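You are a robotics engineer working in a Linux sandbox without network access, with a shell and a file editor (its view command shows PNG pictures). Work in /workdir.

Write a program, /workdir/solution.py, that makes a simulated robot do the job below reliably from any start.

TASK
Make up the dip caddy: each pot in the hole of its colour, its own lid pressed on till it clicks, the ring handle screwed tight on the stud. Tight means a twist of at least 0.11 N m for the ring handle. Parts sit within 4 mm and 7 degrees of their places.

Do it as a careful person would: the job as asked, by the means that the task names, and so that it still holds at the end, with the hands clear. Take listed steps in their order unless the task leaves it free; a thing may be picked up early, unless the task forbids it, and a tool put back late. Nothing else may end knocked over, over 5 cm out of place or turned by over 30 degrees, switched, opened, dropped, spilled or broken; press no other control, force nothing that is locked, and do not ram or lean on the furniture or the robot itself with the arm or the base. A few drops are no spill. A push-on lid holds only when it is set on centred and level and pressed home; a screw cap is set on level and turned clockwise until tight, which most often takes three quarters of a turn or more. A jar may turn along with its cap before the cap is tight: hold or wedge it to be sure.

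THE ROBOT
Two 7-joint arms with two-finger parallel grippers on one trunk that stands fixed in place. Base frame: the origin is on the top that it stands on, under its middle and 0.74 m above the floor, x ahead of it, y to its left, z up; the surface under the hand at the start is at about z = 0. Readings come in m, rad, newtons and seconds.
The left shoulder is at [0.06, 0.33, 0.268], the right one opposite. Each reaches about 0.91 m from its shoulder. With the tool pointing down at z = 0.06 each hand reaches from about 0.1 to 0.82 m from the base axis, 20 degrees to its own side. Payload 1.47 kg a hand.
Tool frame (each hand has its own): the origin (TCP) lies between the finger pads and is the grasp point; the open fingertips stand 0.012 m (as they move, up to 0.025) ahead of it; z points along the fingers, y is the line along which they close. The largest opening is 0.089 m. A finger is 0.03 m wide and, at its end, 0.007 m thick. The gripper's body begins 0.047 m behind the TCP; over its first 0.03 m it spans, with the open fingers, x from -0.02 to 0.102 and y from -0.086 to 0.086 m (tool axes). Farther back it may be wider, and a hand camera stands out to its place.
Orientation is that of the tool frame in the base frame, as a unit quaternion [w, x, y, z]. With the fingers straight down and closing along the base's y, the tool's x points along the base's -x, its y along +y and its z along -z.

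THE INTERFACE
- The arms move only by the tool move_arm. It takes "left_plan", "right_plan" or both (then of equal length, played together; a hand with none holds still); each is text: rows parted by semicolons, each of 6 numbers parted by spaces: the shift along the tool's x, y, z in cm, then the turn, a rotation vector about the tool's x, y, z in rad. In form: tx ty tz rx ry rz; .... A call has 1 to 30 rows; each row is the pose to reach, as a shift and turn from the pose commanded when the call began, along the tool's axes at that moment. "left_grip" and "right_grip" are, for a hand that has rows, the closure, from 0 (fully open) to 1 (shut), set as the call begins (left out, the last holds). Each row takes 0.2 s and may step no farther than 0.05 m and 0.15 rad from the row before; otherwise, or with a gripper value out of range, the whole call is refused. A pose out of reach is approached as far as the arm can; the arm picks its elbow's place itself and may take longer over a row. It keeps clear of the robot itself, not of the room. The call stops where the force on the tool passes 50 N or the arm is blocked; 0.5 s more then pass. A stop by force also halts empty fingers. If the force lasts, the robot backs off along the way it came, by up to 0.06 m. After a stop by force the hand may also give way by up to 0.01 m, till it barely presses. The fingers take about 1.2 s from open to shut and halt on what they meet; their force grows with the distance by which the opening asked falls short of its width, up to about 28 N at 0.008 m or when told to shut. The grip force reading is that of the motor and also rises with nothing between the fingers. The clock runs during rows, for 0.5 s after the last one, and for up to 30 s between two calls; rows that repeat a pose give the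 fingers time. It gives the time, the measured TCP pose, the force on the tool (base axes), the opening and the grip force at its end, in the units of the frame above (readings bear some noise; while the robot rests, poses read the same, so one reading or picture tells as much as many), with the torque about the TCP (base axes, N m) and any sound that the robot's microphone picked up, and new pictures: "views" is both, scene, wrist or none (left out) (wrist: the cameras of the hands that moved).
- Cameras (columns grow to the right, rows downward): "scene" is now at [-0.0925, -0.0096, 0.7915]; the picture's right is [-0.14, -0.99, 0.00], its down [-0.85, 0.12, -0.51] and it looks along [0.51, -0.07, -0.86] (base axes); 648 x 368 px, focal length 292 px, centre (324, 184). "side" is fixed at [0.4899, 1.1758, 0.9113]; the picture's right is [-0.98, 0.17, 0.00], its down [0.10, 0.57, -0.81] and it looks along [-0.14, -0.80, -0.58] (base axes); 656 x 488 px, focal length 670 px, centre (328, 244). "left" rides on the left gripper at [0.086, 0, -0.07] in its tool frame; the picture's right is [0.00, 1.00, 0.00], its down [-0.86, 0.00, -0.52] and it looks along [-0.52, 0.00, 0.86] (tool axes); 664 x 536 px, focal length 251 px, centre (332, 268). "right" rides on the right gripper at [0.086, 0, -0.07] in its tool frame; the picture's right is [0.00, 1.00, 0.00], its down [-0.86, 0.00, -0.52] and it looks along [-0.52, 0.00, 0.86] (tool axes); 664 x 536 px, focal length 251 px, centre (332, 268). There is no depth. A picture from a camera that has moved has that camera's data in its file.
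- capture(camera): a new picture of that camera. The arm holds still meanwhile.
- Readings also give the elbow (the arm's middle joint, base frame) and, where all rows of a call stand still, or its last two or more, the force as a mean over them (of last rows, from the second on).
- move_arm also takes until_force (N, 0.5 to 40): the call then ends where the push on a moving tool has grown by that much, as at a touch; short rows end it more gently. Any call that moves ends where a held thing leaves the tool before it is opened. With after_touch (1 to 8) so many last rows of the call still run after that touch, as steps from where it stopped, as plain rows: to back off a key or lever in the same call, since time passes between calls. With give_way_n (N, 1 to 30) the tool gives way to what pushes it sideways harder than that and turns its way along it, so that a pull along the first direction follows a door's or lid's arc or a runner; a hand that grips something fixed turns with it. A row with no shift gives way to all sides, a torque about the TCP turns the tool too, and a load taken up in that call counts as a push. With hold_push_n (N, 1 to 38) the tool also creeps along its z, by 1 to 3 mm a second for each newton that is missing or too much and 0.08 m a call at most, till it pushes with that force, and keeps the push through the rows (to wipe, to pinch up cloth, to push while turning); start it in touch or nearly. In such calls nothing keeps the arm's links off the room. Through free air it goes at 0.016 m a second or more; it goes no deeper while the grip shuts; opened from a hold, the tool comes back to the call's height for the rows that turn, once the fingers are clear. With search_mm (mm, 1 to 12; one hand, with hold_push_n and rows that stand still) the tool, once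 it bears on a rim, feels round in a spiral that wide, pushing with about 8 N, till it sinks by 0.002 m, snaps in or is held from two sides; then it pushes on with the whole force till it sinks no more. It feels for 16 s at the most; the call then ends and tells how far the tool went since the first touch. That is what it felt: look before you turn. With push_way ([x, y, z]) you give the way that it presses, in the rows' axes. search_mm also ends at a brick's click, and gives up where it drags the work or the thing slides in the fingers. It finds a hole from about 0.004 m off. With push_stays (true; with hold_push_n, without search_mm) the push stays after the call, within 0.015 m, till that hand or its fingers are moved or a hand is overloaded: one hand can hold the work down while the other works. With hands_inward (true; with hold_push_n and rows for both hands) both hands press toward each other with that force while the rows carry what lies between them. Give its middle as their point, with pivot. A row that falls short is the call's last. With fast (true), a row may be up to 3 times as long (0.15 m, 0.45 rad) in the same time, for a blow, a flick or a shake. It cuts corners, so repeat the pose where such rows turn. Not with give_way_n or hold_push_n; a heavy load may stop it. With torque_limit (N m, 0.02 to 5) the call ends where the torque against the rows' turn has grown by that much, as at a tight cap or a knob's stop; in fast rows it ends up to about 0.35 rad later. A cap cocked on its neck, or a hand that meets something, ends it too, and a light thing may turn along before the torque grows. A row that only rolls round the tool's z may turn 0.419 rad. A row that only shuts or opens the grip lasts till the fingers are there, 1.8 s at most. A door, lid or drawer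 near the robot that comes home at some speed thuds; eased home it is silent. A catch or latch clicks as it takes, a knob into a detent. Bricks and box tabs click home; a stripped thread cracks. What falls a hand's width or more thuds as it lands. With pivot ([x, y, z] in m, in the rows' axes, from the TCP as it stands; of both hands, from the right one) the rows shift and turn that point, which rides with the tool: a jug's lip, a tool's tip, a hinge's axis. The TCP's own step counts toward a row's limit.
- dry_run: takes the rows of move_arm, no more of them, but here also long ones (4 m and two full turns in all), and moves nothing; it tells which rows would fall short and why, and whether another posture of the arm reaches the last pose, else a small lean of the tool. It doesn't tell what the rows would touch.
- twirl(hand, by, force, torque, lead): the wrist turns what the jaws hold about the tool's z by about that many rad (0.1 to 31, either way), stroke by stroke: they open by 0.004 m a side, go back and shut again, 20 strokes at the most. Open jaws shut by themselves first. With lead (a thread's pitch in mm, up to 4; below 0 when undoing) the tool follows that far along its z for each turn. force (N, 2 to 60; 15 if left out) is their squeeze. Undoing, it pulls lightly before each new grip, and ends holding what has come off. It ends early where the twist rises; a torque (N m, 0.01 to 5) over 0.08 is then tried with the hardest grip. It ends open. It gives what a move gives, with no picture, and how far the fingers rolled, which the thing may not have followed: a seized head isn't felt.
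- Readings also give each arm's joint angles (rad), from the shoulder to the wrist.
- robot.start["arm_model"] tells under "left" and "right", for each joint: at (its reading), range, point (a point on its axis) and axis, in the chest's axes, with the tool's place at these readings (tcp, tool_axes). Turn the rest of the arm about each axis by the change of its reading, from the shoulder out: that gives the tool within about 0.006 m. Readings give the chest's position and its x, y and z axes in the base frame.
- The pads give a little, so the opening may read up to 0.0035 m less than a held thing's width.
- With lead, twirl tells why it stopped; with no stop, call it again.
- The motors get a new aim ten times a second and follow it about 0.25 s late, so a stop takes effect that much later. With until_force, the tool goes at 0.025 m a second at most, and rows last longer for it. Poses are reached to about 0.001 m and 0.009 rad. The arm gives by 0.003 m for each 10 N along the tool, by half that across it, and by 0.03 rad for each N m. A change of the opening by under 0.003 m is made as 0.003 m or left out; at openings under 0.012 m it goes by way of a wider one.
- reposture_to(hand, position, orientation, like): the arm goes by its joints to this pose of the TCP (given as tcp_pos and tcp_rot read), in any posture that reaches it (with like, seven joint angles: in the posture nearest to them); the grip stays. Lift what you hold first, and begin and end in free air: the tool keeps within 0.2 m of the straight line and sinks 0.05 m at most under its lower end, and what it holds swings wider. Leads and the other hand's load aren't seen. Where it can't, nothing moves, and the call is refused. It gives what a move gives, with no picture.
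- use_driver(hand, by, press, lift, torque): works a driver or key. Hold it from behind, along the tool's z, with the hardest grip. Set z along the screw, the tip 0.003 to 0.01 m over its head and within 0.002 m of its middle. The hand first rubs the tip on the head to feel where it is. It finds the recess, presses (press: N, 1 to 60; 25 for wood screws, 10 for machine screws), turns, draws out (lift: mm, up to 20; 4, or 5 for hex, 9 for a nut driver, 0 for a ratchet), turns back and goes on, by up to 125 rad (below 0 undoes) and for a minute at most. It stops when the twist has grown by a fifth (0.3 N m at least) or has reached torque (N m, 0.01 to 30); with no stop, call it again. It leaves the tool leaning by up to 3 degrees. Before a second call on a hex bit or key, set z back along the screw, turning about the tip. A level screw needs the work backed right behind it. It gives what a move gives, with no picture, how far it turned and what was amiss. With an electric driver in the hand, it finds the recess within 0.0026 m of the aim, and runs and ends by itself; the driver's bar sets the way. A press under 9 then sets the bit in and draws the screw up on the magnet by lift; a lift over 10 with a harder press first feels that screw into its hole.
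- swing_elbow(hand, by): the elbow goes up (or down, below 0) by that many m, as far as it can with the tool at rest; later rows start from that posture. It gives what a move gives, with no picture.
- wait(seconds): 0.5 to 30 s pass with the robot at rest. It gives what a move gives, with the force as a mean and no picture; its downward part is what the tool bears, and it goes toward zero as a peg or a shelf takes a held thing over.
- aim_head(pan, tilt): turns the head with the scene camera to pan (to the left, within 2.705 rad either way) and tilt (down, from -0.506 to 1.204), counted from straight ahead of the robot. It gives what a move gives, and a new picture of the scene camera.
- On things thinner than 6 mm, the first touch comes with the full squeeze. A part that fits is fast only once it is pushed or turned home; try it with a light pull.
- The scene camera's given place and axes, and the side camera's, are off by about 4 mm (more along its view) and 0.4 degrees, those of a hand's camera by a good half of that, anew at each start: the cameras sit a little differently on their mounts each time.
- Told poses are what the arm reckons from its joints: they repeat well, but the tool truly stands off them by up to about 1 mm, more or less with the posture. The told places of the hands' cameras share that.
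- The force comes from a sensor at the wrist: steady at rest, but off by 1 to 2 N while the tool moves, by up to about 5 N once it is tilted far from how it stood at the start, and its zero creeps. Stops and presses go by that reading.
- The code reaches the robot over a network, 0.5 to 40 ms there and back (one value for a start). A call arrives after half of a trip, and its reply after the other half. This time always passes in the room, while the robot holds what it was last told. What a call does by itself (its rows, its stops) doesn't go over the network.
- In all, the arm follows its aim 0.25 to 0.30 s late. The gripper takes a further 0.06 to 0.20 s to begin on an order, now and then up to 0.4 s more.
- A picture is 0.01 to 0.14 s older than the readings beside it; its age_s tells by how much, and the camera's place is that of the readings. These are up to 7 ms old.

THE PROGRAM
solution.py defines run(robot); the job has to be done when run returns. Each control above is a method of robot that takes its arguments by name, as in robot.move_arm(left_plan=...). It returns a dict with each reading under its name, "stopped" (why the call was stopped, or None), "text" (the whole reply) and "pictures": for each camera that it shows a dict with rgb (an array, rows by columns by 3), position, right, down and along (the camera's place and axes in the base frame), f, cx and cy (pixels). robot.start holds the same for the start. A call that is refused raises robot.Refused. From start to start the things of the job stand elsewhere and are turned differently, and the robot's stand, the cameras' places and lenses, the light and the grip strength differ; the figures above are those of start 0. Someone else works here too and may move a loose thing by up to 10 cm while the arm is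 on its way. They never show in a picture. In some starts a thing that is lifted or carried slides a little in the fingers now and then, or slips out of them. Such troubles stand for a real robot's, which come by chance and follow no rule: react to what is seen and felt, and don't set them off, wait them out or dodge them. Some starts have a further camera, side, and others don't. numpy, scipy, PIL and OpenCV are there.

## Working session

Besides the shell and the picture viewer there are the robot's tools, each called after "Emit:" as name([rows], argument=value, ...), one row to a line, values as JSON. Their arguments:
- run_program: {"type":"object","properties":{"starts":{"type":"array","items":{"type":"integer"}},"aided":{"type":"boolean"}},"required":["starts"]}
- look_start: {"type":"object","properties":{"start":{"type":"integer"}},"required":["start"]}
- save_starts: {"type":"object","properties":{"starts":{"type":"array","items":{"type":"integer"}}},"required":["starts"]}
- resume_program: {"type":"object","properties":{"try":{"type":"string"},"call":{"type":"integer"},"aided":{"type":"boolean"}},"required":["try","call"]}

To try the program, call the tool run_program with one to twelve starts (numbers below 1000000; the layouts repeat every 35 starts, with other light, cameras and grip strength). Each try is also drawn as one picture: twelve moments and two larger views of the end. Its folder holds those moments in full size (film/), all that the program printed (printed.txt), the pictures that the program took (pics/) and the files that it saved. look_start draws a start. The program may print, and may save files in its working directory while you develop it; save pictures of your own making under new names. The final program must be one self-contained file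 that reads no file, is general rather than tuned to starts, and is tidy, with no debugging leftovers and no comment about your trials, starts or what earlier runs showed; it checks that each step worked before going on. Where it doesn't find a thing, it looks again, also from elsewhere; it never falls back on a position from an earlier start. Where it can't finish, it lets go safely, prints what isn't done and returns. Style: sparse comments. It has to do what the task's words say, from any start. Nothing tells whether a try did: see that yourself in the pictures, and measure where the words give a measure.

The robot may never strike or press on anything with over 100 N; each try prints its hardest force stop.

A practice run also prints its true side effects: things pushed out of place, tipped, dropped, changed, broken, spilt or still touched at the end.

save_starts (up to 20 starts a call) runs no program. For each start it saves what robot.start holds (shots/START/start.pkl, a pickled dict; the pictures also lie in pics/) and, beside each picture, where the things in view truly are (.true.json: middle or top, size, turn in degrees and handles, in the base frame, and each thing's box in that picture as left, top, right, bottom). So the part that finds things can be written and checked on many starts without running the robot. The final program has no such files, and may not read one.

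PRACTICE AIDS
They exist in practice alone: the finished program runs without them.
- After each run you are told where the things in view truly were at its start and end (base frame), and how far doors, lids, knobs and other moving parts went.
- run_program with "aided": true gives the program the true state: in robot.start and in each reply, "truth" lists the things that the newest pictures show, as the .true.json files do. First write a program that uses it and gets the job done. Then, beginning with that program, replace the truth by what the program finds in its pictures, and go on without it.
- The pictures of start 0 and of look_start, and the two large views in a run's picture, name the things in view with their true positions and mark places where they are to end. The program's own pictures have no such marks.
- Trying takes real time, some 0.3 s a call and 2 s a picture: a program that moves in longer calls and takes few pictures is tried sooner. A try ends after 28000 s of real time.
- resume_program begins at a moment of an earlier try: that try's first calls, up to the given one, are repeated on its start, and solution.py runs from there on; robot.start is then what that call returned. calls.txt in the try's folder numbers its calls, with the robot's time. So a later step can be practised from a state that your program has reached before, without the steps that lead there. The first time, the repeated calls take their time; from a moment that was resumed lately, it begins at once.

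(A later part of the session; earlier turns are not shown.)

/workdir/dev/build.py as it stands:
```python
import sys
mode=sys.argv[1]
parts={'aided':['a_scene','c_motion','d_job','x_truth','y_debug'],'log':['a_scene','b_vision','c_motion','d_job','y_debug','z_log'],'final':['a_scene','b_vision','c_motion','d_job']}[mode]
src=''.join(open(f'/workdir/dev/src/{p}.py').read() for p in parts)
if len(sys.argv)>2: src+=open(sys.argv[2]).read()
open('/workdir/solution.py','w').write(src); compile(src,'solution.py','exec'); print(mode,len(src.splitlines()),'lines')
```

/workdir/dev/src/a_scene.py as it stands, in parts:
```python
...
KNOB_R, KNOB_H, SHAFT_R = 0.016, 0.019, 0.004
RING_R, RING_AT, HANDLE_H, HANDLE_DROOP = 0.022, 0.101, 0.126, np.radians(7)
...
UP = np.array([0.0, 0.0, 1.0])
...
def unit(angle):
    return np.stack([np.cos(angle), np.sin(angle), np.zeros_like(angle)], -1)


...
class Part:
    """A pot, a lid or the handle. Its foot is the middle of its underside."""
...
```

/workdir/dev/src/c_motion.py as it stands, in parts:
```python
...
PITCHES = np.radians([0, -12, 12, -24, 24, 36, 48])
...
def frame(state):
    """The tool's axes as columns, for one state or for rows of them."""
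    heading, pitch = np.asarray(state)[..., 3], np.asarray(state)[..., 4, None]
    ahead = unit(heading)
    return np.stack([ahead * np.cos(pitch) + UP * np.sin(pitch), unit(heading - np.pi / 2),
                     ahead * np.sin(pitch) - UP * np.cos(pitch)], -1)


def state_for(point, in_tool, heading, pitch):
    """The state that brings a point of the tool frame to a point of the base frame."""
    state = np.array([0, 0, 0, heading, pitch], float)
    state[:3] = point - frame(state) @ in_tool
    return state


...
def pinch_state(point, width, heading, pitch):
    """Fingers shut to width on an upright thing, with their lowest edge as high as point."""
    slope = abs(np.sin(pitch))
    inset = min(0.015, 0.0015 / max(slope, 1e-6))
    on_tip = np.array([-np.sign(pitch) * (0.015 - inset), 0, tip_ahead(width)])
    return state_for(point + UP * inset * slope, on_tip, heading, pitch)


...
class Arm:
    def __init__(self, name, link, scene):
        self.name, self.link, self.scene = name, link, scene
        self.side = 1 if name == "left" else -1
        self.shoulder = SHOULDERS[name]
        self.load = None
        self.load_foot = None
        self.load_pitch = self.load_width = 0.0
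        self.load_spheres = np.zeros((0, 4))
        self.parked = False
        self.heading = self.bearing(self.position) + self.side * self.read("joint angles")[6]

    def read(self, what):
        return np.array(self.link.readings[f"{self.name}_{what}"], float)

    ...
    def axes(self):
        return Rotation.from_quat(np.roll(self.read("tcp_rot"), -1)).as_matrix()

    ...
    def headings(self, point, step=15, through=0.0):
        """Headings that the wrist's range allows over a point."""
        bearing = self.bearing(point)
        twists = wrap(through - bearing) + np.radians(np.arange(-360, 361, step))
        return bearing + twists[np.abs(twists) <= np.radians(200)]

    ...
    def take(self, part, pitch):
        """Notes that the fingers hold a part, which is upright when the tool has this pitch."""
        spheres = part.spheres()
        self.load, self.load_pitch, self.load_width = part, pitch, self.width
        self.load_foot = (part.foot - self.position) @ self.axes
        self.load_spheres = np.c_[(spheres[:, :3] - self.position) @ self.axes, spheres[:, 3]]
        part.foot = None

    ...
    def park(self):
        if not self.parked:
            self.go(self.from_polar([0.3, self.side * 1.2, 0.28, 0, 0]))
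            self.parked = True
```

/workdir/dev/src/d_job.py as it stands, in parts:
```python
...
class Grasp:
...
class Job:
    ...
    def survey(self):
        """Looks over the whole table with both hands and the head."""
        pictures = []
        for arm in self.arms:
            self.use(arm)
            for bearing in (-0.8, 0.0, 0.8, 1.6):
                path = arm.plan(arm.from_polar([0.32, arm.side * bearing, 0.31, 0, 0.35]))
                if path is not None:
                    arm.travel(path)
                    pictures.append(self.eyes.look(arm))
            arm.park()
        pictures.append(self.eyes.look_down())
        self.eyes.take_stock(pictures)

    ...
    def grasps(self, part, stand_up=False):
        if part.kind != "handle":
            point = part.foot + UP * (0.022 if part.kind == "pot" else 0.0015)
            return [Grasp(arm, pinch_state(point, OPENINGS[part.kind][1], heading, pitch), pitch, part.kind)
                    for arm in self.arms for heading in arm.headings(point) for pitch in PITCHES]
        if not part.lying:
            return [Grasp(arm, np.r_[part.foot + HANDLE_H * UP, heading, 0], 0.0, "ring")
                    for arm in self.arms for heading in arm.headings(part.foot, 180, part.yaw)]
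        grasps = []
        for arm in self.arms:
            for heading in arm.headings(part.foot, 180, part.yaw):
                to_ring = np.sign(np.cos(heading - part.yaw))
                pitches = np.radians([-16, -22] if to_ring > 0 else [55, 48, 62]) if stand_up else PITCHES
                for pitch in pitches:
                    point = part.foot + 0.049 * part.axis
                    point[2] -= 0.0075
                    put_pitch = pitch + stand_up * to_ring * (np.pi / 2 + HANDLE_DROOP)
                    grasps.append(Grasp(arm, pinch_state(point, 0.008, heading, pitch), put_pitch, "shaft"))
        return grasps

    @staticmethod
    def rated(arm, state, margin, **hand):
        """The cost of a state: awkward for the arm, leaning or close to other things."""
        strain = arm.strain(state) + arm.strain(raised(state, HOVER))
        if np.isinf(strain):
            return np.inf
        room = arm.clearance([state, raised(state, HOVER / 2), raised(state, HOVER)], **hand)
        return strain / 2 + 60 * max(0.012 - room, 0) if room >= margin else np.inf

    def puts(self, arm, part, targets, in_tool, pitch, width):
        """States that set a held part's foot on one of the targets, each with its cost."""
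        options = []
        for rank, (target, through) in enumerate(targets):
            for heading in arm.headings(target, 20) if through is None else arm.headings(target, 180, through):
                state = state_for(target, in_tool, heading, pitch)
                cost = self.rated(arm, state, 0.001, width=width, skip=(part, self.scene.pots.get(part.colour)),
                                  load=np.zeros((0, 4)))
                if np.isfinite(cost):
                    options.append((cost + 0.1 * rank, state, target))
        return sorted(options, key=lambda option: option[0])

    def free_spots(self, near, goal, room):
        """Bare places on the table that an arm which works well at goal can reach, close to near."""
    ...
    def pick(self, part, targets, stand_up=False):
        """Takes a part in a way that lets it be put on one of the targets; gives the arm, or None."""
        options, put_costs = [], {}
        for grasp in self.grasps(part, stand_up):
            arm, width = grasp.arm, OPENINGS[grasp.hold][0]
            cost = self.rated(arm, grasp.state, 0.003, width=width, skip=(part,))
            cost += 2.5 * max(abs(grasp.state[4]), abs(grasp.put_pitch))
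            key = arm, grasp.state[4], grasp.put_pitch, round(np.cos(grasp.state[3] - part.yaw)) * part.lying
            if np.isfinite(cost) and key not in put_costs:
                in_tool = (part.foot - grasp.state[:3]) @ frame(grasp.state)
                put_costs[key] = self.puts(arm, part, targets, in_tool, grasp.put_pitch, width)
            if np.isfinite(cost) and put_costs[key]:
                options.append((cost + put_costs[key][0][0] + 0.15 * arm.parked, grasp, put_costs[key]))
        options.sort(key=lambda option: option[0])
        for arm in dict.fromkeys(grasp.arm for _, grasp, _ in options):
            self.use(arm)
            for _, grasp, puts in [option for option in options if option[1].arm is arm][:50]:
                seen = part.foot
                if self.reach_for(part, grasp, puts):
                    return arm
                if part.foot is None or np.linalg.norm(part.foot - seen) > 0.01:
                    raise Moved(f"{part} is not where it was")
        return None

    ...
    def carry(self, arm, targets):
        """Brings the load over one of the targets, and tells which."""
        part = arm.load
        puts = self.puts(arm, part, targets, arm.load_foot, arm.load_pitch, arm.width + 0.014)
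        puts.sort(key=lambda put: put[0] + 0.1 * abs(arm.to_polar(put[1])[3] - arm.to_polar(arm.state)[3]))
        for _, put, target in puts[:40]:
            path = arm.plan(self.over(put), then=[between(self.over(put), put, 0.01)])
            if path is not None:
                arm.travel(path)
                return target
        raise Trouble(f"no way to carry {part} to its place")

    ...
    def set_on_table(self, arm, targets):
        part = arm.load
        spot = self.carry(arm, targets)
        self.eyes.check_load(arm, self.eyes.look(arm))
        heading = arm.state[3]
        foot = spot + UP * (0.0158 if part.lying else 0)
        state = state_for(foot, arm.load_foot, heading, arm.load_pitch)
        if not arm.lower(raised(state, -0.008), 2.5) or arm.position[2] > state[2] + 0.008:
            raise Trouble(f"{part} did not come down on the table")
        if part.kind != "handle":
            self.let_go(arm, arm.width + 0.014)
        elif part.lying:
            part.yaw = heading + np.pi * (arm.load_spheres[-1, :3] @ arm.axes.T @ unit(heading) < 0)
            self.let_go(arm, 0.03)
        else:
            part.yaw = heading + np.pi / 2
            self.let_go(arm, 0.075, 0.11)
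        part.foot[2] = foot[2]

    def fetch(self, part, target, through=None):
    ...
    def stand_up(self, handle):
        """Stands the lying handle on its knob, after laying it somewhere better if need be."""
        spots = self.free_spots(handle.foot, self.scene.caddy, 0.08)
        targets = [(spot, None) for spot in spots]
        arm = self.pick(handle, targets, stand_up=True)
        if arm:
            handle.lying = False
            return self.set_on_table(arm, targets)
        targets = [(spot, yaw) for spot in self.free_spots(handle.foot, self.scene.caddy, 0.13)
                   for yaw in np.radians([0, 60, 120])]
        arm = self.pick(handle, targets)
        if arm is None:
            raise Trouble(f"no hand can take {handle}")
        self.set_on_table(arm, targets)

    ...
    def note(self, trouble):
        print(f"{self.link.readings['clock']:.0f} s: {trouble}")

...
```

Emit:
run_program(starts=[3,4,9,17], aided=true)

```text
start 3: the program crashed; ended at 544 s after 603 calls; force stops 0; side effects: dip handle is still touched; picture: runs/012_start3/film.png
truly, at the start (base frame, m): black dip caddy middle [0.207, -0.091, 0.019], turned 96.0 degrees; garlic dip pot middle [0.138, 0.183, 0.02], turned -63.0 degrees; hot dip pot middle [0.314, 0.097, 0.02], turned 158.0 degrees; herb dip pot middle [0.452, 0.155, 0.02], turned -120.0 degrees; almond dip pot middle [0.231, 0.1, 0.02], turned -89.0 degrees; gravy dip pot middle [0.021, -0.091, 0.02], turned -164.0 degrees; mustard dip pot middle [0.315, 0.245, 0.02], turned 36.0 degrees; white dip lid middle [0.022, -0.198, 0.005], turned -70.0 degrees; red dip lid middle [0.483, -0.462, 0.005], turned -100.0 degrees; green dip lid middle [0.188, -0.345, 0.005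], turned -99.0 degrees; orange dip lid middle [0.028, -0.489, 0.005], turned -80.0 degrees; brown dip lid middle [-0.074, -0.287, 0.005], turned -104.0 degrees; yellow dip lid middle [0.203, -0.538, 0.005], turned 54.0 degrees; ring handle middle [0.268, -0.442, 0.01], turned -96.0 degrees; leaflet middle [0.474, -0.178, 0.133], turned -85.0 degrees
truly, at the end (base frame, m): black dip caddy middle [0.207, -0.091, 0.019], turned 96.0 degrees; garlic dip pot middle [0.172, -0.175, 0.026], turned -23.0 degrees; herb dip pot middle [0.154, -0.017, 0.026], turned 95.0 degrees; gravy dip pot middle [0.252, -0.087, 0.026], turned -114.0 degrees; mustard dip pot middle [0.242, -0.008, 0.026], turned -8.0 degrees; white dip lid middle [0.172, -0.175, 0.044], turned -105.0 degrees; red dip lid middle [0.162, -0.095, 0.044], turned -1.0 degrees; green dip lid middle [0.154, -0.017, 0.044], turned -174.0 degrees; orange dip lid middle [0.26, -0.166, 0.044], turned 65.0 degrees; yellow dip lid middle [0.242, -0.008, 0.044], turned 172.0 degrees; ring handle middle [0.329, 0.119, 0.106], turned 87.0 degrees; leaflet middle [0.474, -0.178, 0.133], turned -85.0 degrees
3] M 0.0
490 took the yellow lid right r 0.25 twist -5 pitch 0 w 0.0556 dry 276 real 811
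   load shifted the yellow lid [ 0.  -0.1 -0.4] tilt 1
   508 press touch 0.0000 F [ 0.2 -0.6  1.4] M 0.0
   511 pressed -0.0018 F [-1.8 -4.2 18.3] M 0.0
525 took the ring handle right r 0.25 twist 201 pitch -16 w 0.008 dry 285 real 864
   load shifted the ring handle [-1.4 -0.2 -1.8] tilt 1
   !! 536.2 move_arm None stopped in row 5 (right hand): the arm was blocked (forearm on something outside); the commanded pose is now the measured one
536 s: the right hand was stopped: stopped in row 5 (right hand): the arm was blocked (forearm on something outside); the commanded pose is now the measured one
   load shifted the ring handle [ 0.1 -0.9 -0.1] tilt 1
   !! 539.5 move_arm None stopped in row 5 (right hand): the arm was blocked (forearm on something outside); the commanded pose is now the measured one
540 s: the right hand was stopped: stopped in row 5 (right hand): the arm was blocked (forearm on something outside); the commanded pose is now the measured one
   load shifted the ring handle [0.2 0.2 0.6] tilt 1
   !! 542.0 move_arm None stopped in row 5 (right hand): the arm was blocked (forearm on something outside); the commanded pose is now the measured one
542 s: the right hand was stopped: stopped in row 5 (right hand): the arm was blocked (forearm on something outside); the commanded pose is now the measured one
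   load shifted the ring handle [-0.  -0.5  0. ] tilt 1
   !! 544.4 move_arm None stopped in row 5 (right hand): the arm was blocked; the commanded pose is now the measured one
544 s: the right hand was stopped: stopped in row 5 (right hand): the arm was blocked; the commanded pose is now the measured one
Traceback (most recent call last):
  File "solution.py", line 930, in run
    Job(robot).run()
    ~~~~~~~~~~~~~~^^
  File "solution.py", line 924, in run
    arm.park()
    ~~~~~~~~^^
  File "solution.py", line 469, in park
    self.go(self.from_polar([0.3, self.side * 1.2, 0.28, 0, 0]))
    ~~~~~~~^^^^^^^^^^^^^^^^^^^^^^^^^^^^^^^^^^^^^^^^^^^^^^^^^^^^^
  File "solution.py", line 424, in go
    raise Trouble(f"the {self.name} hand finds no way to {goal[:3].round(3)}")
<run_path>.Trouble: the right hand finds no way to [ 0.169 -0.61   0.28 ]

start 4: the program ran to its end; ended at 601 s after 599 calls; force stops 0; side effects: none; picture: runs/012_start4/film.png
truly, at the start (base frame, m): black dip caddy middle [0.28, -0.051, 0.019], turned -176.0 degrees; garlic dip pot middle [0.283, 0.199, 0.02], turned -161.0 degrees; hot dip pot middle [0.401, 0.206, 0.02], turned 146.0 degrees; herb dip pot middle [0.413, 0.286, 0.02], turned -163.0 degrees; almond dip pot middle [0.312, 0.3, 0.02], turned -45.0 degrees; gravy dip pot middle [0.034, 0.191, 0.02], turned -17.0 degrees; mustard dip pot middle [0.496, 0.253, 0.02], turned 40.0 degrees; white dip lid middle [0.563, -0.307, 0.005], turned -173.0 degrees; red dip lid middle [0.432, -0.509, 0.005], turned -46.0 degrees; green dip lid middle [0.182, -0.229, 0.005], turned 56.0 degrees; orange dip lid middle [0.268, -0.438, 0.005], turned 36.0 degrees; brown dip lid middle [0.267, -0.245, 0.005], turned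 -4.0 degrees; yellow dip lid middle [0.033, -0.219, 0.005], turned 24.0 degrees; ring handle middle [0.348, -0.352, 0.01], turned 92.0 degrees; leaflet middle [0.597, -0.03, 0.133], turned -93.0 degrees
truly, at the end (base frame, m): black dip caddy middle [0.281, -0.051, 0.019], turned -176.0 degrees; garlic dip pot middle [0.364, -0.088, 0.026], turned 158.0 degrees; hot dip pot middle [0.284, -0.096, 0.026], turned 103.0 degrees; herb dip pot middle [0.204, -0.101, 0.026], turned 137.0 degrees; gravy dip pot middle [0.277, -0.006, 0.026], turned 28.0 degrees; mustard dip pot middle [0.197, -0.011, 0.026], turned -24.0 degrees; white dip lid middle [0.364, -0.088, 0.044], turned -58.0 degrees; red dip lid middle [0.284, -0.096, 0.044], turned 44.0 degrees; green dip lid middle [0.204, -0.101, 0.044], turned 66.0 degrees; orange dip lid middle [0.359, -0.002, 0.044], turned 106.0 degrees; brown dip lid middle [0.277, -0.006, 0.044], turned 41.0 degrees; yellow dip lid middle [0.197, -0.011, 0.044], turned 139.0 degrees; ring handle middle [0.281, -0.051, 0.088], turned -176.0 degrees
  load shifted the red pot [ 0.1  0.3 -0.2] tilt 1
137 took the green pot left r 0.36 twist 7 pitch 0 w 0.0475 dry 29 real 164
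   load shifted the green pot [0.2 0.1 0.3] tilt 1
160 took the orange pot left r 0.25 twist 7 pitch 0 w 0.0475 dry 32 real 196
195 took the brown pot left r 0.14 twist -4 pitch -12 w 0.0475 dry 114 real 308
216 took the yellow pot left r 0.44 twist -5 pitch 0 w 0.0467 dry 117 real 339
244 took the white lid right r 0.50 twist -78 pitch 0 w 0.0551 dry 121 real 376
   261 press touch -0.0003 F [-0.4  0.2  0.4] M 0.0
   265 pressed -0.0020 F [-4.1 -3.1 21.7] M 0.01
280 took the red lid right r 0.41 twist -4 pitch 0 w 0.0551 dry 125 real 430
   297 press touch -0.0003 F [-0.5  0.   0.5] M 0.0
   300 pressed -0.0020 F [-3.1 -2.8 17.7] M 0.0
323 took the green lid left r 0.58 twist -12 pitch 12 w 0.0556 dry 153 real 511
   337 press touch 0.0000 F [-0.2  0.   0.8] M 0.0
   341 pressed -0.0020 F [-2.3  6.3 21.5] M -0.02
359 took the orange lid right r 0.23 twist -3 pitch 0 w 0.0556 dry 158 real 558
   376 press touch -0.0003 F [-0.6 -0.1  0.6] M 0.01
   381 pressed -0.0020 F [-5.3 -4.2 24.7] M -0.03
393 took the brown lid right r 0.22 twist -7 pitch 0 w 0.0551 dry 162 real 611
   408 press touch -0.0003 F [-0.3  0.2  0.7] M 0.0
   412 pressed -0.0019 F [-3.5 -4.3 22.7] M 0.01
446 took the yellow lid left r 0.55 twist -162 pitch -24 w 0.0548 dry 267 real 781
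   462 press touch -0.0003 F [-0.5  0.1  0.8] M -0.01
   466 pressed -0.0020 F [-2.8  4.6 23.2] M 0.0
487 took the ring handle right r 0.27 twist 7 pitch -22 w 0.0081 dry 272 real 834
   load shifted the ring handle [-1.3  1.  -2.5] tilt 1
513 took the ring handle right r 0.23 twist -15 pitch 0 w 0.0057 dry 279 real 869
   load shifted the ring handle [-0.1 -0.9  0. ] tilt 1
   519 knob down -0.0000 F [-3.5  0.2  0.5] M 0.0
   530 stroke 3.13 None -0.0004 F [-5.  -2.4  4.5] M 0.02
   542 stroke 6.27 None -0.0010 F [-2.4 -0.6  4.3] M 0.02
   554 stroke 9.41 None -0.0018 F [-2.4 -2.6  3.9] M 0.02
   565 stroke 12.55 None -0.0025 F [-5.7 -2.9  5.6] M 0.03
   577 stroke 15.69 None -0.0027 F [-2.3 -1.6  4.7] M 0.02
   589 stroke 18.65 stopped in row 21 (right hand): the torque grew by the amount asked; the commanded pose is now the measured one -0.0034 F [-0.8 -0.6 -0.4] M -0.16
   590 tighten 0.1800 F [-0.2 -0.3 -0.4] M 0.18
   592 tighten 0.1900 F [-0.3 -0.2 -0.3] M 0.19
   593 tighten 0.1800 F [-0.3 -0.1 -0.5] M 0.18
   594 tighten 0.3400 F [-0.2 -0.1 -0.4] M 0.34
The caddy is made up.

start 9: the program ran to its end; ended at 571 s after 475 calls; force stops 0; side effects: none; picture: runs/012_start9/film.png
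truly, at the start (base frame, m): black dip caddy middle [0.334, -0.137, 0.019], turned -107.0 degrees; garlic dip pot middle [0.302, 0.179, 0.02], turned -69.0 degrees; hot dip pot middle [0.226, 0.072, 0.02], turned 26.0 degrees; herb dip pot middle [0.38, 0.066, 0.02], turned -12.0 degrees; almond dip pot middle [0.119, 0.048, 0.02], turned 9.0 degrees; gravy dip pot middle [0.146, -0.126, 0.02], turned -148.0 degrees; mustard dip pot middle [0.493, 0.19, 0.02], turned -179.0 degrees; white dip lid middle [0.502, -0.403, 0.005], turned -100.0 degrees; red dip lid middle [0.392, -0.352, 0.005], turned -21.0 degrees; green dip lid middle [0.257, -0.541, 0.005], turned 167.0 degrees; orange dip lid middle [0.381, -0.545, 0.005], turned -133.0 degrees; brown dip lid middle [0.112, -0.232, 0.005], turned -15.0 degrees; yellow dip lid middle [0.145, -0.557, 0.005], turned 88.0 degrees; ring handle middle [0.129, -0.461, 0.01], turned -83.0 degrees; leaflet middle [0.586, -0.14, 0.133], turned -88.0 degrees
truly, at the end (base frame, m): black dip caddy middle [0.334, -0.137, 0.019], turned -108.0 degrees; garlic dip pot middle [0.401, -0.073, 0.026], turned -79.0 degrees; hot dip pot middle [0.377, -0.151, 0.026], turned 25.0 degrees; herb dip pot middle [0.353, -0.226, 0.026], turned -37.0 degrees; almond dip pot middle [0.315, -0.048, 0.026], turned 19.0 degrees; gravy dip pot middle [0.292, -0.123, 0.026], turned -134.0 degrees; mustard dip pot middle [0.268, -0.2, 0.026], turned 136.0 degrees; white dip lid middle [0.401, -0.073, 0.044], turned 59.0 degrees; red dip lid middle [0.377, -0.151, 0.044], turned -1.0 degrees; green dip lid middle [0.353, -0.226, 0.044], turned -109.0 degrees; orange dip lid middle [0.315, -0.048, 0.044], turned -63.0 degrees; brown dip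 lid middle [0.292, -0.123, 0.044], turned -56.0 degrees; yellow dip lid middle [0.268, -0.2, 0.044], turned -157.0 degrees; ring handle middle [0.334, -0.137, 0.088], turned 72.0 degrees
d [-1.5  2.2 -0. ] tilt 0
   248 press touch -0.0004 F [-0.1 -0.2  0.4] M 0.0
   251 pressed -0.0021 F [-3.3 -1.9 15.7] M 0.01
264 took the red lid right r 0.33 twist 4 pitch 0 w 0.0556 dry 45 real 344
   279 press touch -0.0003 F [-0.1  0.1  0.5] M 0.01
   281 pressed -0.0020 F [-2.7 -1.  13.1] M 0.01
294 took the green lid right r 0.29 twist 2 pitch 0 w 0.0556 dry 49 real 387
   load shifted the green lid [-1.   1.1 -0.4] tilt 1
   309 press touch -0.0003 F [ 0.1 -0.1  0.3] M 0.02
   312 pressed -0.0021 F [-5.4 -1.7 19.2] M 0.02
326 took the orange lid right r 0.39 twist 4 pitch 0 w 0.0548 dry 53 real 432
   load shifted the orange lid [0.2 0.2 0.5] tilt 1
   342 press touch -0.0005 F [-0.1 -0.2  0.7] M 0.01
   346 pressed -0.0023 F [-3.1 -4.5 24.1] M 0.01
374 took the brown lid left r 0.57 twist 145 pitch -24 w 0.0548 dry 139 real 571
   389 press touch 0.0006 F [ 0.  -0.1  0.7] M 0.02
   393 pressed -0.0020 F [-1.2  4.3 20.9] M 0.03
   !! 393.9 move_arm None stopped in row 1 (left hand): the held thing left the tool; the commanded pose is now the measured one
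412 took the yellow lid right r 0.24 twist -6 pitch 0 w 0.0552 dry 144 real 627
   428 press touch -0.0005 F [0.  0.  1.2] M 0.01
   430 pressed -0.0020 F [-2.4 -1.9 14.8] M 0.01
443 took the ring handle right r 0.15 twist 64 pitch -24 w 0.0079 dry 158 real 676
   load shifted the ring handle [-1.   1.3 -0.8] tilt 96
467 took the ring handle right r 0.52 twist 61 pitch 48 w 0.0079 dry 161 real 709
   load shifted the ring handle [ 1.9 -0.7  0.4] tilt 0
490 took the ring handle right r 0.48 twist 6 pitch 0 w 0.0056 dry 164 real 738
   load shifted the ring handle [ 0.2  0.3 -0.1] tilt 1
   load shifted the ring handle [ 0.  -0.3  0.3] tilt 1
   497 knob down -0.0008 F [-0.5  0.3  0.1] M 0.02
   501 stroke 3.14 None -0.0007 F [-2.2  1.6  4.1] M 0.03
   513 stroke 6.28 None -0.0019 F [-1.9  2.1  1.5] M 0.03
   524 stroke 9.43 None -0.0027 F [-3.  -0.6  5.1] M 0.03
   536 stroke 12.57 None -0.0025 F [-2.4  1.8  4.7] M 0.04
   548 stroke 15.72 None -0.0031 F [-2.8  2.   4.5] M 0.03
   560 stroke 18.66 stopped in row 21 (right hand): the torque grew by the amount asked; the commanded pose is now the measured one -0.0033 F [-0.6  0.8  0.1] M -0.14
   561 tighten 0.1700 F [-0.1  0.2 -0.4] M 0.17
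   562 tighten 0.1700 F [-0.4  0.1 -0.3] M 0.17
   563 tighten 0.1900 F [-0.4  0.2 -0.1] M 0.19
   564 tighten 0.2000 F [-0.3  0.1 -0.5] M 0.2
   565 tighten 0.7400 F [-0.6 -0.6 -0.3] M 0.74
The caddy is made up.

start 17: the program ran to its end; ended at 517 s after 359 calls; force stops 0; side effects: none; picture: runs/012_start17/film.png
truly, at the start (base frame, m): black dip caddy middle [0.328, 0.272, 0.019], turned -84.0 degrees; garlic dip pot middle [0.484, 0.671, 0.02], turned -172.0 degrees; hot dip pot middle [0.113, 0.455, 0.02], turned 119.0 degrees; herb dip pot middle [0.389, 0.547, 0.02], turned -85.0 degrees; almond dip pot middle [0.246, 0.594, 0.02], turned -166.0 degrees; gravy dip pot middle [0.221, 0.507, 0.02], turned -77.0 degrees; mustard dip pot middle [0.34, 0.47, 0.02], turned -99.0 degrees; white dip lid middle [0.35, 0.019, 0.005], turned -7.0 degrees; red dip lid middle [0.245, 0.045, 0.005], turned -110.0 degrees; green dip lid middle [0.337, -0.101, 0.005], turned 157.0 degrees; orange dip lid middle [0.537, -0.114, 0.005], turned 104.0 degrees; brown dip lid middle [0.155, 0.054, 0.005], turned 144.0 degrees; yellow dip lid middle [0.095, -0.046, 0.005], turned -84.0 degrees; ring handle middle [0.483, -0.023, 0.01], turned -89.0 degrees; leaflet middle [0.597, 0.318, 0.133], turned -92.0 degrees
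truly, at the end (base frame, m): black dip caddy middle [0.328, 0.272, 0.019], turned -84.0 degrees; garlic dip pot middle [0.364, 0.357, 0.026], turned 143.0 degrees; hot dip pot middle [0.373, 0.277, 0.026], turned 40.0 degrees; herb dip pot middle [0.381, 0.196, 0.026], turned -136.0 degrees; almond dip pot middle [0.277, 0.348, 0.026], turned 133.0 degrees; gravy dip pot middle [0.284, 0.268, 0.026], turned -142.0 degrees; mustard dip pot middle [0.291, 0.188, 0.026], turned -169.0 degrees; white dip lid middle [0.364, 0.357, 0.044], turned 38.0 degrees; red dip lid middle [0.373, 0.277, 0.044], turned -90.0 degrees; green dip lid middle [0.381, 0.196, 0.044], turned 177.0 degrees; orange dip lid middle [0.277, 0.348, 0.044], turned 149.0 degrees; brown dip lid middle [0.284, 0.268, 0.044], turned 178.0 degrees; yellow dip lid middle [0.291, 0.188, 0.044], turned -98.0 degrees; ring handle middle [0.328, 0.272, 0.088], turned -84.0 degrees
 -7 pitch -24 w 0.0473 dry 23 real 129
127 took the green pot left r 0.39 twist -3 pitch 0 w 0.0476 dry 26 real 157
149 took the orange pot left r 0.32 twist 5 pitch 0 w 0.0476 dry 29 real 187
168 took the brown pot left r 0.24 twist -3 pitch 0 w 0.0473 dry 32 real 215
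188 took the yellow pot left r 0.31 twist 3 pitch 0 w 0.0476 dry 35 real 243
208 took the white lid left r 0.43 twist 2 pitch 0 w 0.0551 dry 38 real 272
   load shifted the white lid [0.2 0.5 0.1] tilt 1
   223 press touch 0.0003 F [-0.3 -0.2  0.2] M 0.02
   225 pressed -0.0015 F [-3.5 -1.3 14.5] M 0.01
239 took the red lid left r 0.34 twist -3 pitch 0 w 0.0551 dry 42 real 319
   254 press touch 0.0001 F [ 0.2 -0.5  0.3] M 0.01
   259 pressed -0.0019 F [-4.6  0.1 25.4] M -0.01
273 took the green lid left r 0.51 twist -3 pitch 0 w 0.0551 dry 46 real 371
   287 press touch 0.0001 F [ 0.2 -0.2  0.3] M 0.01
   290 pressed -0.0015 F [-5.2  1.  20.6] M 0.0
306 took the orange lid left r 0.65 twist -2 pitch 0 w 0.0556 dry 50 real 420
   324 press touch 0.0003 F [-0.1 -0.5  0.7] M 0.0
   326 pressed -0.0016 F [-6.7 -0.8 21. ] M 0.0
341 took the brown lid left r 0.29 twist -4 pitch 0 w 0.0551 dry 54 real 474
   load shifted the brown lid [0.1 1.  0. ] tilt 1
   355 press touch 0.0001 F [-0.1 -0.5  0.5] M 0.01
   357 pressed -0.0015 F [-3.3  0.5 14.3] M 0.01
371 took the yellow lid left r 0.38 twist 40 pitch -12 w 0.0551 dry 58 real 520
   386 press touch -0.0000 F [ 0.  -0.3  0.5] M 0.0
   388 pressed -0.0014 F [-2.7  1.3 14.5] M 0.0
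404 took the ring handle left r 0.55 twist 41 pitch 55 w 0.0081 dry 62 real 564
   load shifted the ring handle [ 1.7  0.3 -1.6] tilt 1
426 took the ring handle left r 0.38 twist -85 pitch 0 w 0.0057 dry 65 real 594
   433 knob down -0.0003 F [ 0.8 -0.5 -2.9] M 0.0
   444 stroke 3.15 None -0.0004 F [-3.1 -2.8  5. ] M 0.02
   456 stroke 6.29 None -0.0005 F [-2.7  0.3  4. ] M 0.01
   468 stroke 9.42 None -0.0020 F [-3.7 -3.1  4.1] M 0.02
   480 stroke 12.56 None -0.0029 F [-2.9 -4.   4.4] M 0.02
   492 stroke 15.70 None -0.0033 F [-2.8 -3.   5. ] M 0.03
   504 stroke 18.64 stopped in row 21 (left hand): the torque grew by the amount asked; the commanded pose is now the measured one -0.0036 F [ 0.  -0.7  0. ] M -0.15
   505 tighten 0.1600 F [ 0.  -0.8 -0.2] M 0.16
   506 tighten 0.1700 F [ 0.1 -0.5 -0.1] M 0.17
   507 tighten 0.1800 F [ 0.  -0.6 -0.2] M 0.18
   508 tighten 0.2000 F [-0.2 -0.6 -0.3] M 0.2
   509 tighten 0.6200 F [-0.5 -0.5 -0.2] M 0.62
The caddy is made up.
```

```bash
cd /workdir && cut -c1-200 runs/012_start3/printed.txt | grep -v "press\|load shifted" | head -50; grep -h "LOST\|not where\|did not shut\|met some" runs/012_*/printed.txt | head -30; grep -h "load shifted" runs/012_*/printed.txt | awk '{print}' | sort | head -40
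```

```text
92 took the white pot right r 0.52 twist -82 pitch -12 w 0.0472 dry 52 real 130
111 took the red pot right r 0.50 twist 1 pitch 0 w 0.0472 dry 55 real 156
138 took the green pot left r 0.43 twist -6 pitch 0 w 0.0472 dry 59 real 190
   !! 139.4 move_arm None stopped in row 5 (left hand): the held thing left the tool; the commanded pose is now the measured one
   LOST the green pot [0.363 0.194 0.105] 0.0444
139 s: the green pot slipped out of the fingers
175 took the green pot left r 0.39 twist -3 pitch 0 w 0.0472 dry 72 real 240
194 took the orange pot left r 0.29 twist -7 pitch 0 w 0.0472 dry 75 real 267
212 took the brown pot left r 0.42 twist 5 pitch 0 w 0.0472 dry 78 real 294
234 took the yellow pot left r 0.27 twist 3 pitch 0 w 0.0472 dry 81 real 323
259 took the white lid left r 0.53 twist 49 pitch 24 w 0.0552 dry 165 real 405
298 took the red lid right r 0.44 twist -43 pitch 0 w 0.0552 dry 170 real 460
349 took the green lid left r 0.69 twist 94 pitch -24 w 0.0556 dry 231 real 585
385 took the orange lid right r 0.16 twist -4 pitch -12 w 0.0552 dry 236 real 639
451 took the brown lid right r 0.14 twist -27 pitch -24 w 0.0556 dry 267 real 751
490 took the yellow lid right r 0.25 twist -5 pitch 0 w 0.0556 dry 276 real 811
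525 took the ring handle right r 0.25 twist 201 pitch -16 w 0.008 dry 285 real 864
   !! 536.2 move_arm None stopped in row 5 (right hand): the arm was blocked (forearm on something outside); the commanded pose is now the measured one
536 s: the right hand was stopped: stopped in row 5 (right hand): the arm was blocked (forearm on something outside); the commanded pose is now the measured one
   !! 539.5 move_arm None stopped in row 5 (right hand): the arm was blocked (forearm on something outside); the commanded pose is now the measured one
540 s: the right hand was stopped: stopped in row 5 (right hand): the arm was blocked (forearm on something outside); the commanded pose is now the measured one
   !! 542.0 move_arm None stopped in row 5 (right hand): the arm was blocked (forearm on something outside); the commanded pose is now the measured one
542 s: the right hand was stopped: stopped in row 5 (right hand): the arm was blocked (forearm on something outside); the commanded pose is now the measured one
   !! 544.4 move_arm None stopped in row 5 (right hand): the arm was blocked; the commanded pose is now the measured one
544 s: the right hand was stopped: stopped in row 5 (right hand): the arm was blocked; the commanded pose is now the measured one
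Traceback (most recent call last):
  File "solution.py", line 930, in run
    Job(robot).run()
    ~~~~~~~~~~~~~~^^
  File "solution.py", line 924, in run
    arm.park()
    ~~~~~~~~^^
  File "solution.py", line 469, in park
    self.go(self.from_polar([0.3, self.side * 1.2, 0.28, 0, 0]))
    ~~~~~~~^^^^^^^^^^^^^^^^^^^^^^^^^^^^^^^^^^^^^^^^^^^^^^^^^^^^^
  File "solution.py", line 424, in go
    raise Trouble(f"the {self.name} hand finds no way to {goal[:3].round(3)}")
<run_path>.Trouble: the right hand finds no way to [ 0.169 -0.61   0.28 ]
   LOST the green pot [0.363 0.194 0.105] 0.0444
83 s: the fingers did not shut on the white pot
86 s: the white pot is not where it was
   load shifted the brown lid [ 1.6 -0.8  1.8] tilt 5
   load shifted the brown lid [0.1 1.  0. ] tilt 1
   load shifted the brown pot [0.2 0.5 0. ] tilt 1
   load shifted the green lid [-1.   1.1 -0.4] tilt 1
   load shifted the green pot [0.2 0.1 0.3] tilt 1
   load shifted the orange lid [0.2 0.2 0.5] tilt 1
   load shifted the red pot [ 0.1  0.3 -0.2] tilt 1
   load shifted the ring handle [ 0.  -0.3  0.3] tilt 1
   load shifted the ring handle [ 0.1 -0.9 -0.1] tilt 1
   load shifted the ring handle [ 0.2  0.3 -0.1] tilt 1
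   load shifted the ring handle [ 1.7  0.3 -1.6] tilt 1
   load shifted the ring handle [ 1.9 -0.7  0.4] tilt 0
   load shifted the ring handle [-0.  -0.5  0. ] tilt 1
   load shifted the ring handle [-0.1 -0.9  0. ] tilt 1
   load shifted the ring handle [-1.   1.3 -0.8] tilt 96
   load shifted the ring handle [-1.3  1.  -2.5] tilt 1
   load shifted the ring handle [-1.4 -0.2 -1.8] tilt 1
   load shifted the ring handle [0.2 0.2 0.6] tilt 1
   load shifted the white lid [-1.5  2.2 -0. ] tilt 0
   load shifted the white lid [0.2 0.5 0.1] tilt 1
   load shifted the white pot [-0.6 -1.1 -0.1] tilt 1
   load shifted the yellow lid [ 0.  -0.1 -0.4] tilt 1
```

View /workdir/runs/012_start3/film.png

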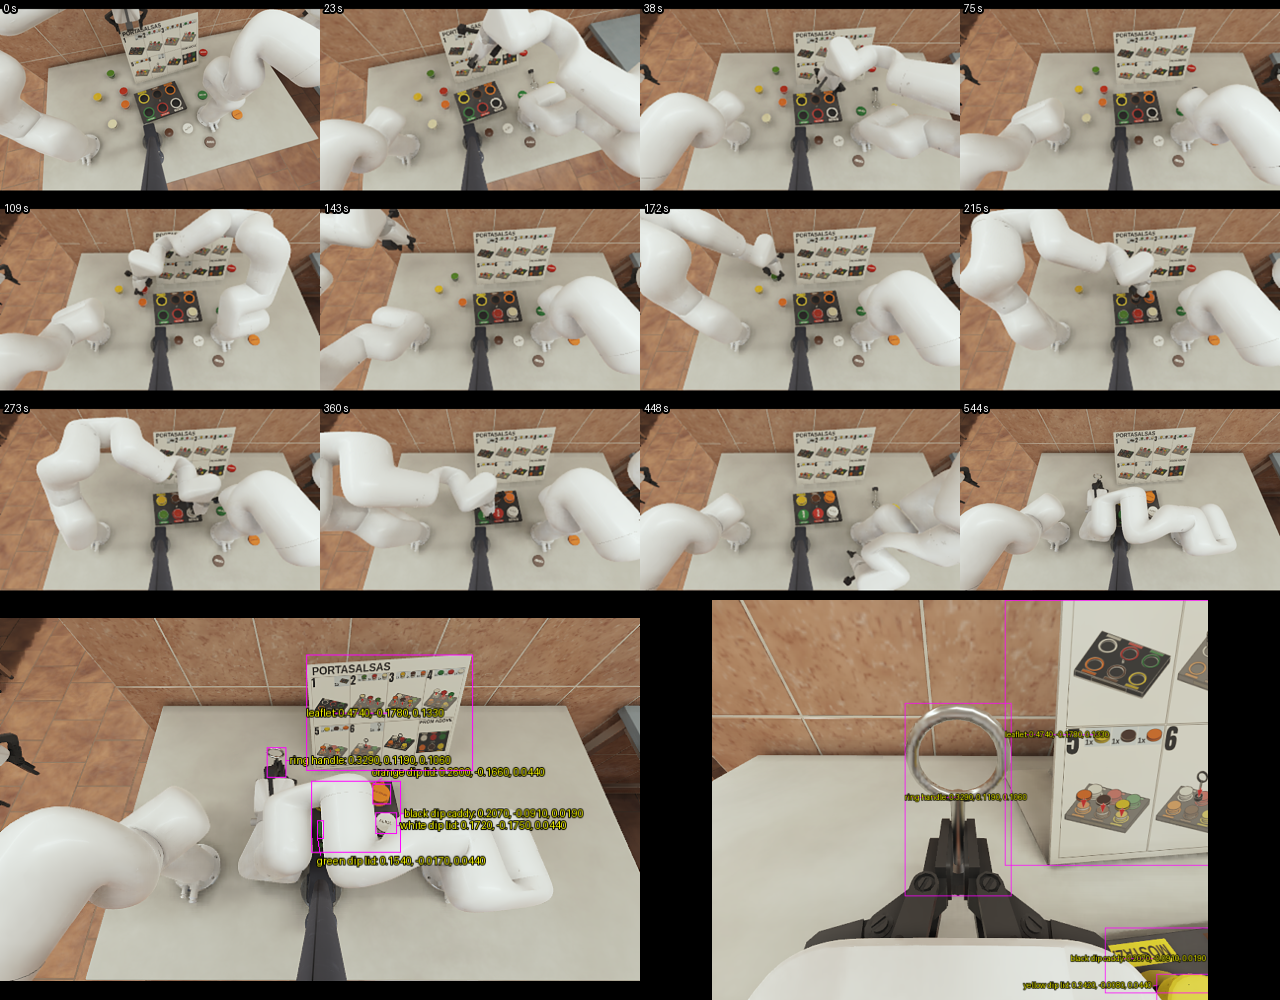

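```bash
cd /workdir && python3 - <<'EOF'
import json,numpy as np,glob
for d in sorted(glob.glob('runs/012_*')):
    out=[]
    for l in open(d+'/meta.jsonl'):
        m=json.loads(l); r=m['readings']; c=m['camera']
        if c=='scene': continue
        out.append((r[c+'_elbow'][2], r[c+'_joint angles'][2], m['tag'], m['part']))
    z=np.array([o[0] for o in out]); print(d, np.sort(z)[:8].round(2), 'J3', np.round(sorted(abs(o[1]) for o in out)[-5:],2), [o[3] for o in sorted(out)[:4]])
EOF
grep -n "def stand_up" -A18 dev/src/d_job.py | head -5
```

```text
runs/012_start17 [0.42 0.47 0.48 0.48 0.48 0.49 0.49 0.49] J3 [0.96 0.99 1.12 1.13 1.81] ['the orange lid', 'None', 'None', 'None']
runs/012_start3 [0.35 0.35 0.36 0.36 0.39 0.42 0.44 0.44] J3 [1.04 1.06 1.07 1.08 2.09] ['the ring handle', 'the ring handle', 'the ring handle', 'the ring handle']
runs/012_start4 [0.23 0.45 0.47 0.47 0.49 0.49 0.5  0.5 ] J3 [1.32 1.74 1.78 1.79 1.97] ['the ring handle', 'the brown pot', 'None', 'None']
runs/012_start9 [0.46 0.48 0.48 0.48 0.49 0.49 0.49 0.49] J3 [0.79 0.96 1.05 1.1  1.23] ['the brown lid', 'None', 'the ring handle', 'None']
258:    def stand_up(self, handle):
259-        """Stands the lying handle on its knob, after laying it somewhere better if need be."""
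260-        spots = self.free_spots(handle.foot, self.scene.caddy, 0.08)
261-        targets = [(spot, None) for spot in spots]
262-        arm = self.pick(handle, targets, stand_up=True)
```

```bash
cd /workdir && python3 - <<'EOF'
p='dev/src/c_motion.py'; s=open(p).read()
s=s.replace('''        self.load, self.load_pitch, self.load_width = part, pitch, self.width
''','''        self.load, self.load_pitch, self.load_width = part, pitch, self.width
        self.load_spin = self.state[3] - part.yaw
''')
s=s.replace("self.load_pitch = self.load_width = 0.0","self.load_pitch = self.load_width = self.load_spin = 0.0")
open(p,'w').write(s)
p='dev/src/d_job.py'; s=open(p).read()
s=s.replace('''        grasps = []
        for arm in self.arms:
            for heading in arm.headings(part.foot, 180, part.yaw):
                to_ring = np.sign(np.cos(heading - part.yaw))
                pitches = np.radians([-16, -22] if to_ring > 0 else [55, 48, 62]) if stand_up else PITCHES
                for pitch in pitches:
                    point = part.foot + 0.049 * part.axis
                    point[2] -= 0.0075
                    put_pitch = pitch + stand_up * to_ring * (np.pi / 2 + HANDLE_DROOP)
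                    grasps.append(Grasp(arm, pinch_state(point, 0.008, heading, pitch), put_pitch, "shaft"))
        return grasps
''','''        point = part.foot + 0.049 * part.axis - 0.0075 * UP
        if stand_up:
            return [Grasp(arm, pinch_state(point, 0.008, heading, pitch), pitch - np.pi / 2 - HANDLE_DROOP, "shaft")
                    for arm in self.arms for heading in arm.headings(point, 360, part.yaw + np.pi)
                    for pitch in np.radians([48, 55])]
        return [Grasp(arm, pinch_state(point, 0.008, heading, pitch), pitch, "shaft")
                for arm in self.arms for heading in arm.headings(point, 180, part.yaw) for pitch in PITCHES]
''')
s=s.replace('''    def puts(self, arm, part, targets, in_tool, pitch, width):
        """States that set a held part's foot on one of the targets, each with its cost."""
        options = []
        for rank, (target, through) in enumerate(targets):
            for heading in arm.headings(target, 20) if through is None else arm.headings(target, 180, through):
''','''    def puts(self, arm, part, targets, in_tool, pitch, spin, width):
        """States that set a held part on one of the targets (foot, yaw or None), each with its cost."""
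        options = []
        for rank, (target, yaw) in enumerate(targets):
            step = 20 if yaw is None else 360 if part.lying else 180
            for heading in arm.headings(target, step, (yaw or 0) + spin):
''')
s=s.replace('''            key = arm, grasp.state[4], grasp.put_pitch, round(np.cos(grasp.state[3] - part.yaw)) * part.lying
            if np.isfinite(cost) and key not in put_costs:
                in_tool = (part.foot - grasp.state[:3]) @ frame(grasp.state)
                put_costs[key] = self.puts(arm, part, targets, in_tool, grasp.put_pitch, width)
''','''            spin = np.pi * (part.lying and np.cos(grasp.state[3] - part.yaw) < 0)
            key = arm, grasp.state[4], spin
            if np.isfinite(cost) and key not in put_costs:
                in_tool = (part.foot - grasp.state[:3]) @ frame(grasp.state)
                put_costs[key] = self.puts(arm, part, targets, in_tool, grasp.put_pitch, spin, width)
''')
s=s.replace("puts = self.puts(arm, part, targets, arm.load_foot, arm.load_pitch, arm.width + 0.014)","puts = self.puts(arm, part, targets, arm.load_foot, arm.load_pitch, arm.load_spin, arm.width + 0.014)")
s=s.replace('''        heading = arm.state[3]
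        foot = spot + UP * (0.0158 if part.lying else 0)
        state = state_for(foot, arm.load_foot, heading, arm.load_pitch)
''','''        heading = arm.state[3]
        state = state_for(spot, arm.load_foot, heading, arm.load_pitch)
''')
s=s.replace('''            part.yaw = heading + np.pi * (arm.load_spheres[-1, :3] @ arm.axes.T @ unit(heading) < 0)
''','''            part.yaw = heading - arm.load_spin
''')
s=s.replace("        part.foot[2] = foot[2]\n","        part.foot[2] = spot[2]\n")
s=s.replace('''        targets = [(spot, yaw) for spot in self.free_spots(handle.foot, self.scene.caddy, 0.13)
                   for yaw in np.radians([0, 60, 120])]
        arm = self.pick(handle, targets)
''','''        options = []
        for spot, yaw in itertools.product(self.free_spots(handle.foot, self.scene.caddy, 0.09), np.radians(range(0, 360, 30))):
            laid = Part("handle", foot=spot - 0.06 * unit(yaw) + KNOB_R * UP, yaw=yaw, lying=True)
            cost = min(self.rated(grasp.arm, grasp.state, 0.012, width=0.03, skip=(handle,))
                       for grasp in self.grasps(laid, stand_up=True))
            if np.isfinite(cost):
                options.append((cost + np.linalg.norm(spot - handle.foot), laid.foot, yaw))
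        targets = [option[1:] for option in sorted(options, key=lambda option: option[0])[:12]]
        arm = self.pick(handle, targets)
''')
s=s.replace('''        for arm in self.arms:
            arm.park()
        left =''','''        for arm in self.arms:
            try:
                arm.park()
            except Trouble as trouble:
                self.note(trouble)
        left =''')
open(p,'w').write(s)
EOF
python3 dev/build.py aided
```

```text
aided 1036 lines
```

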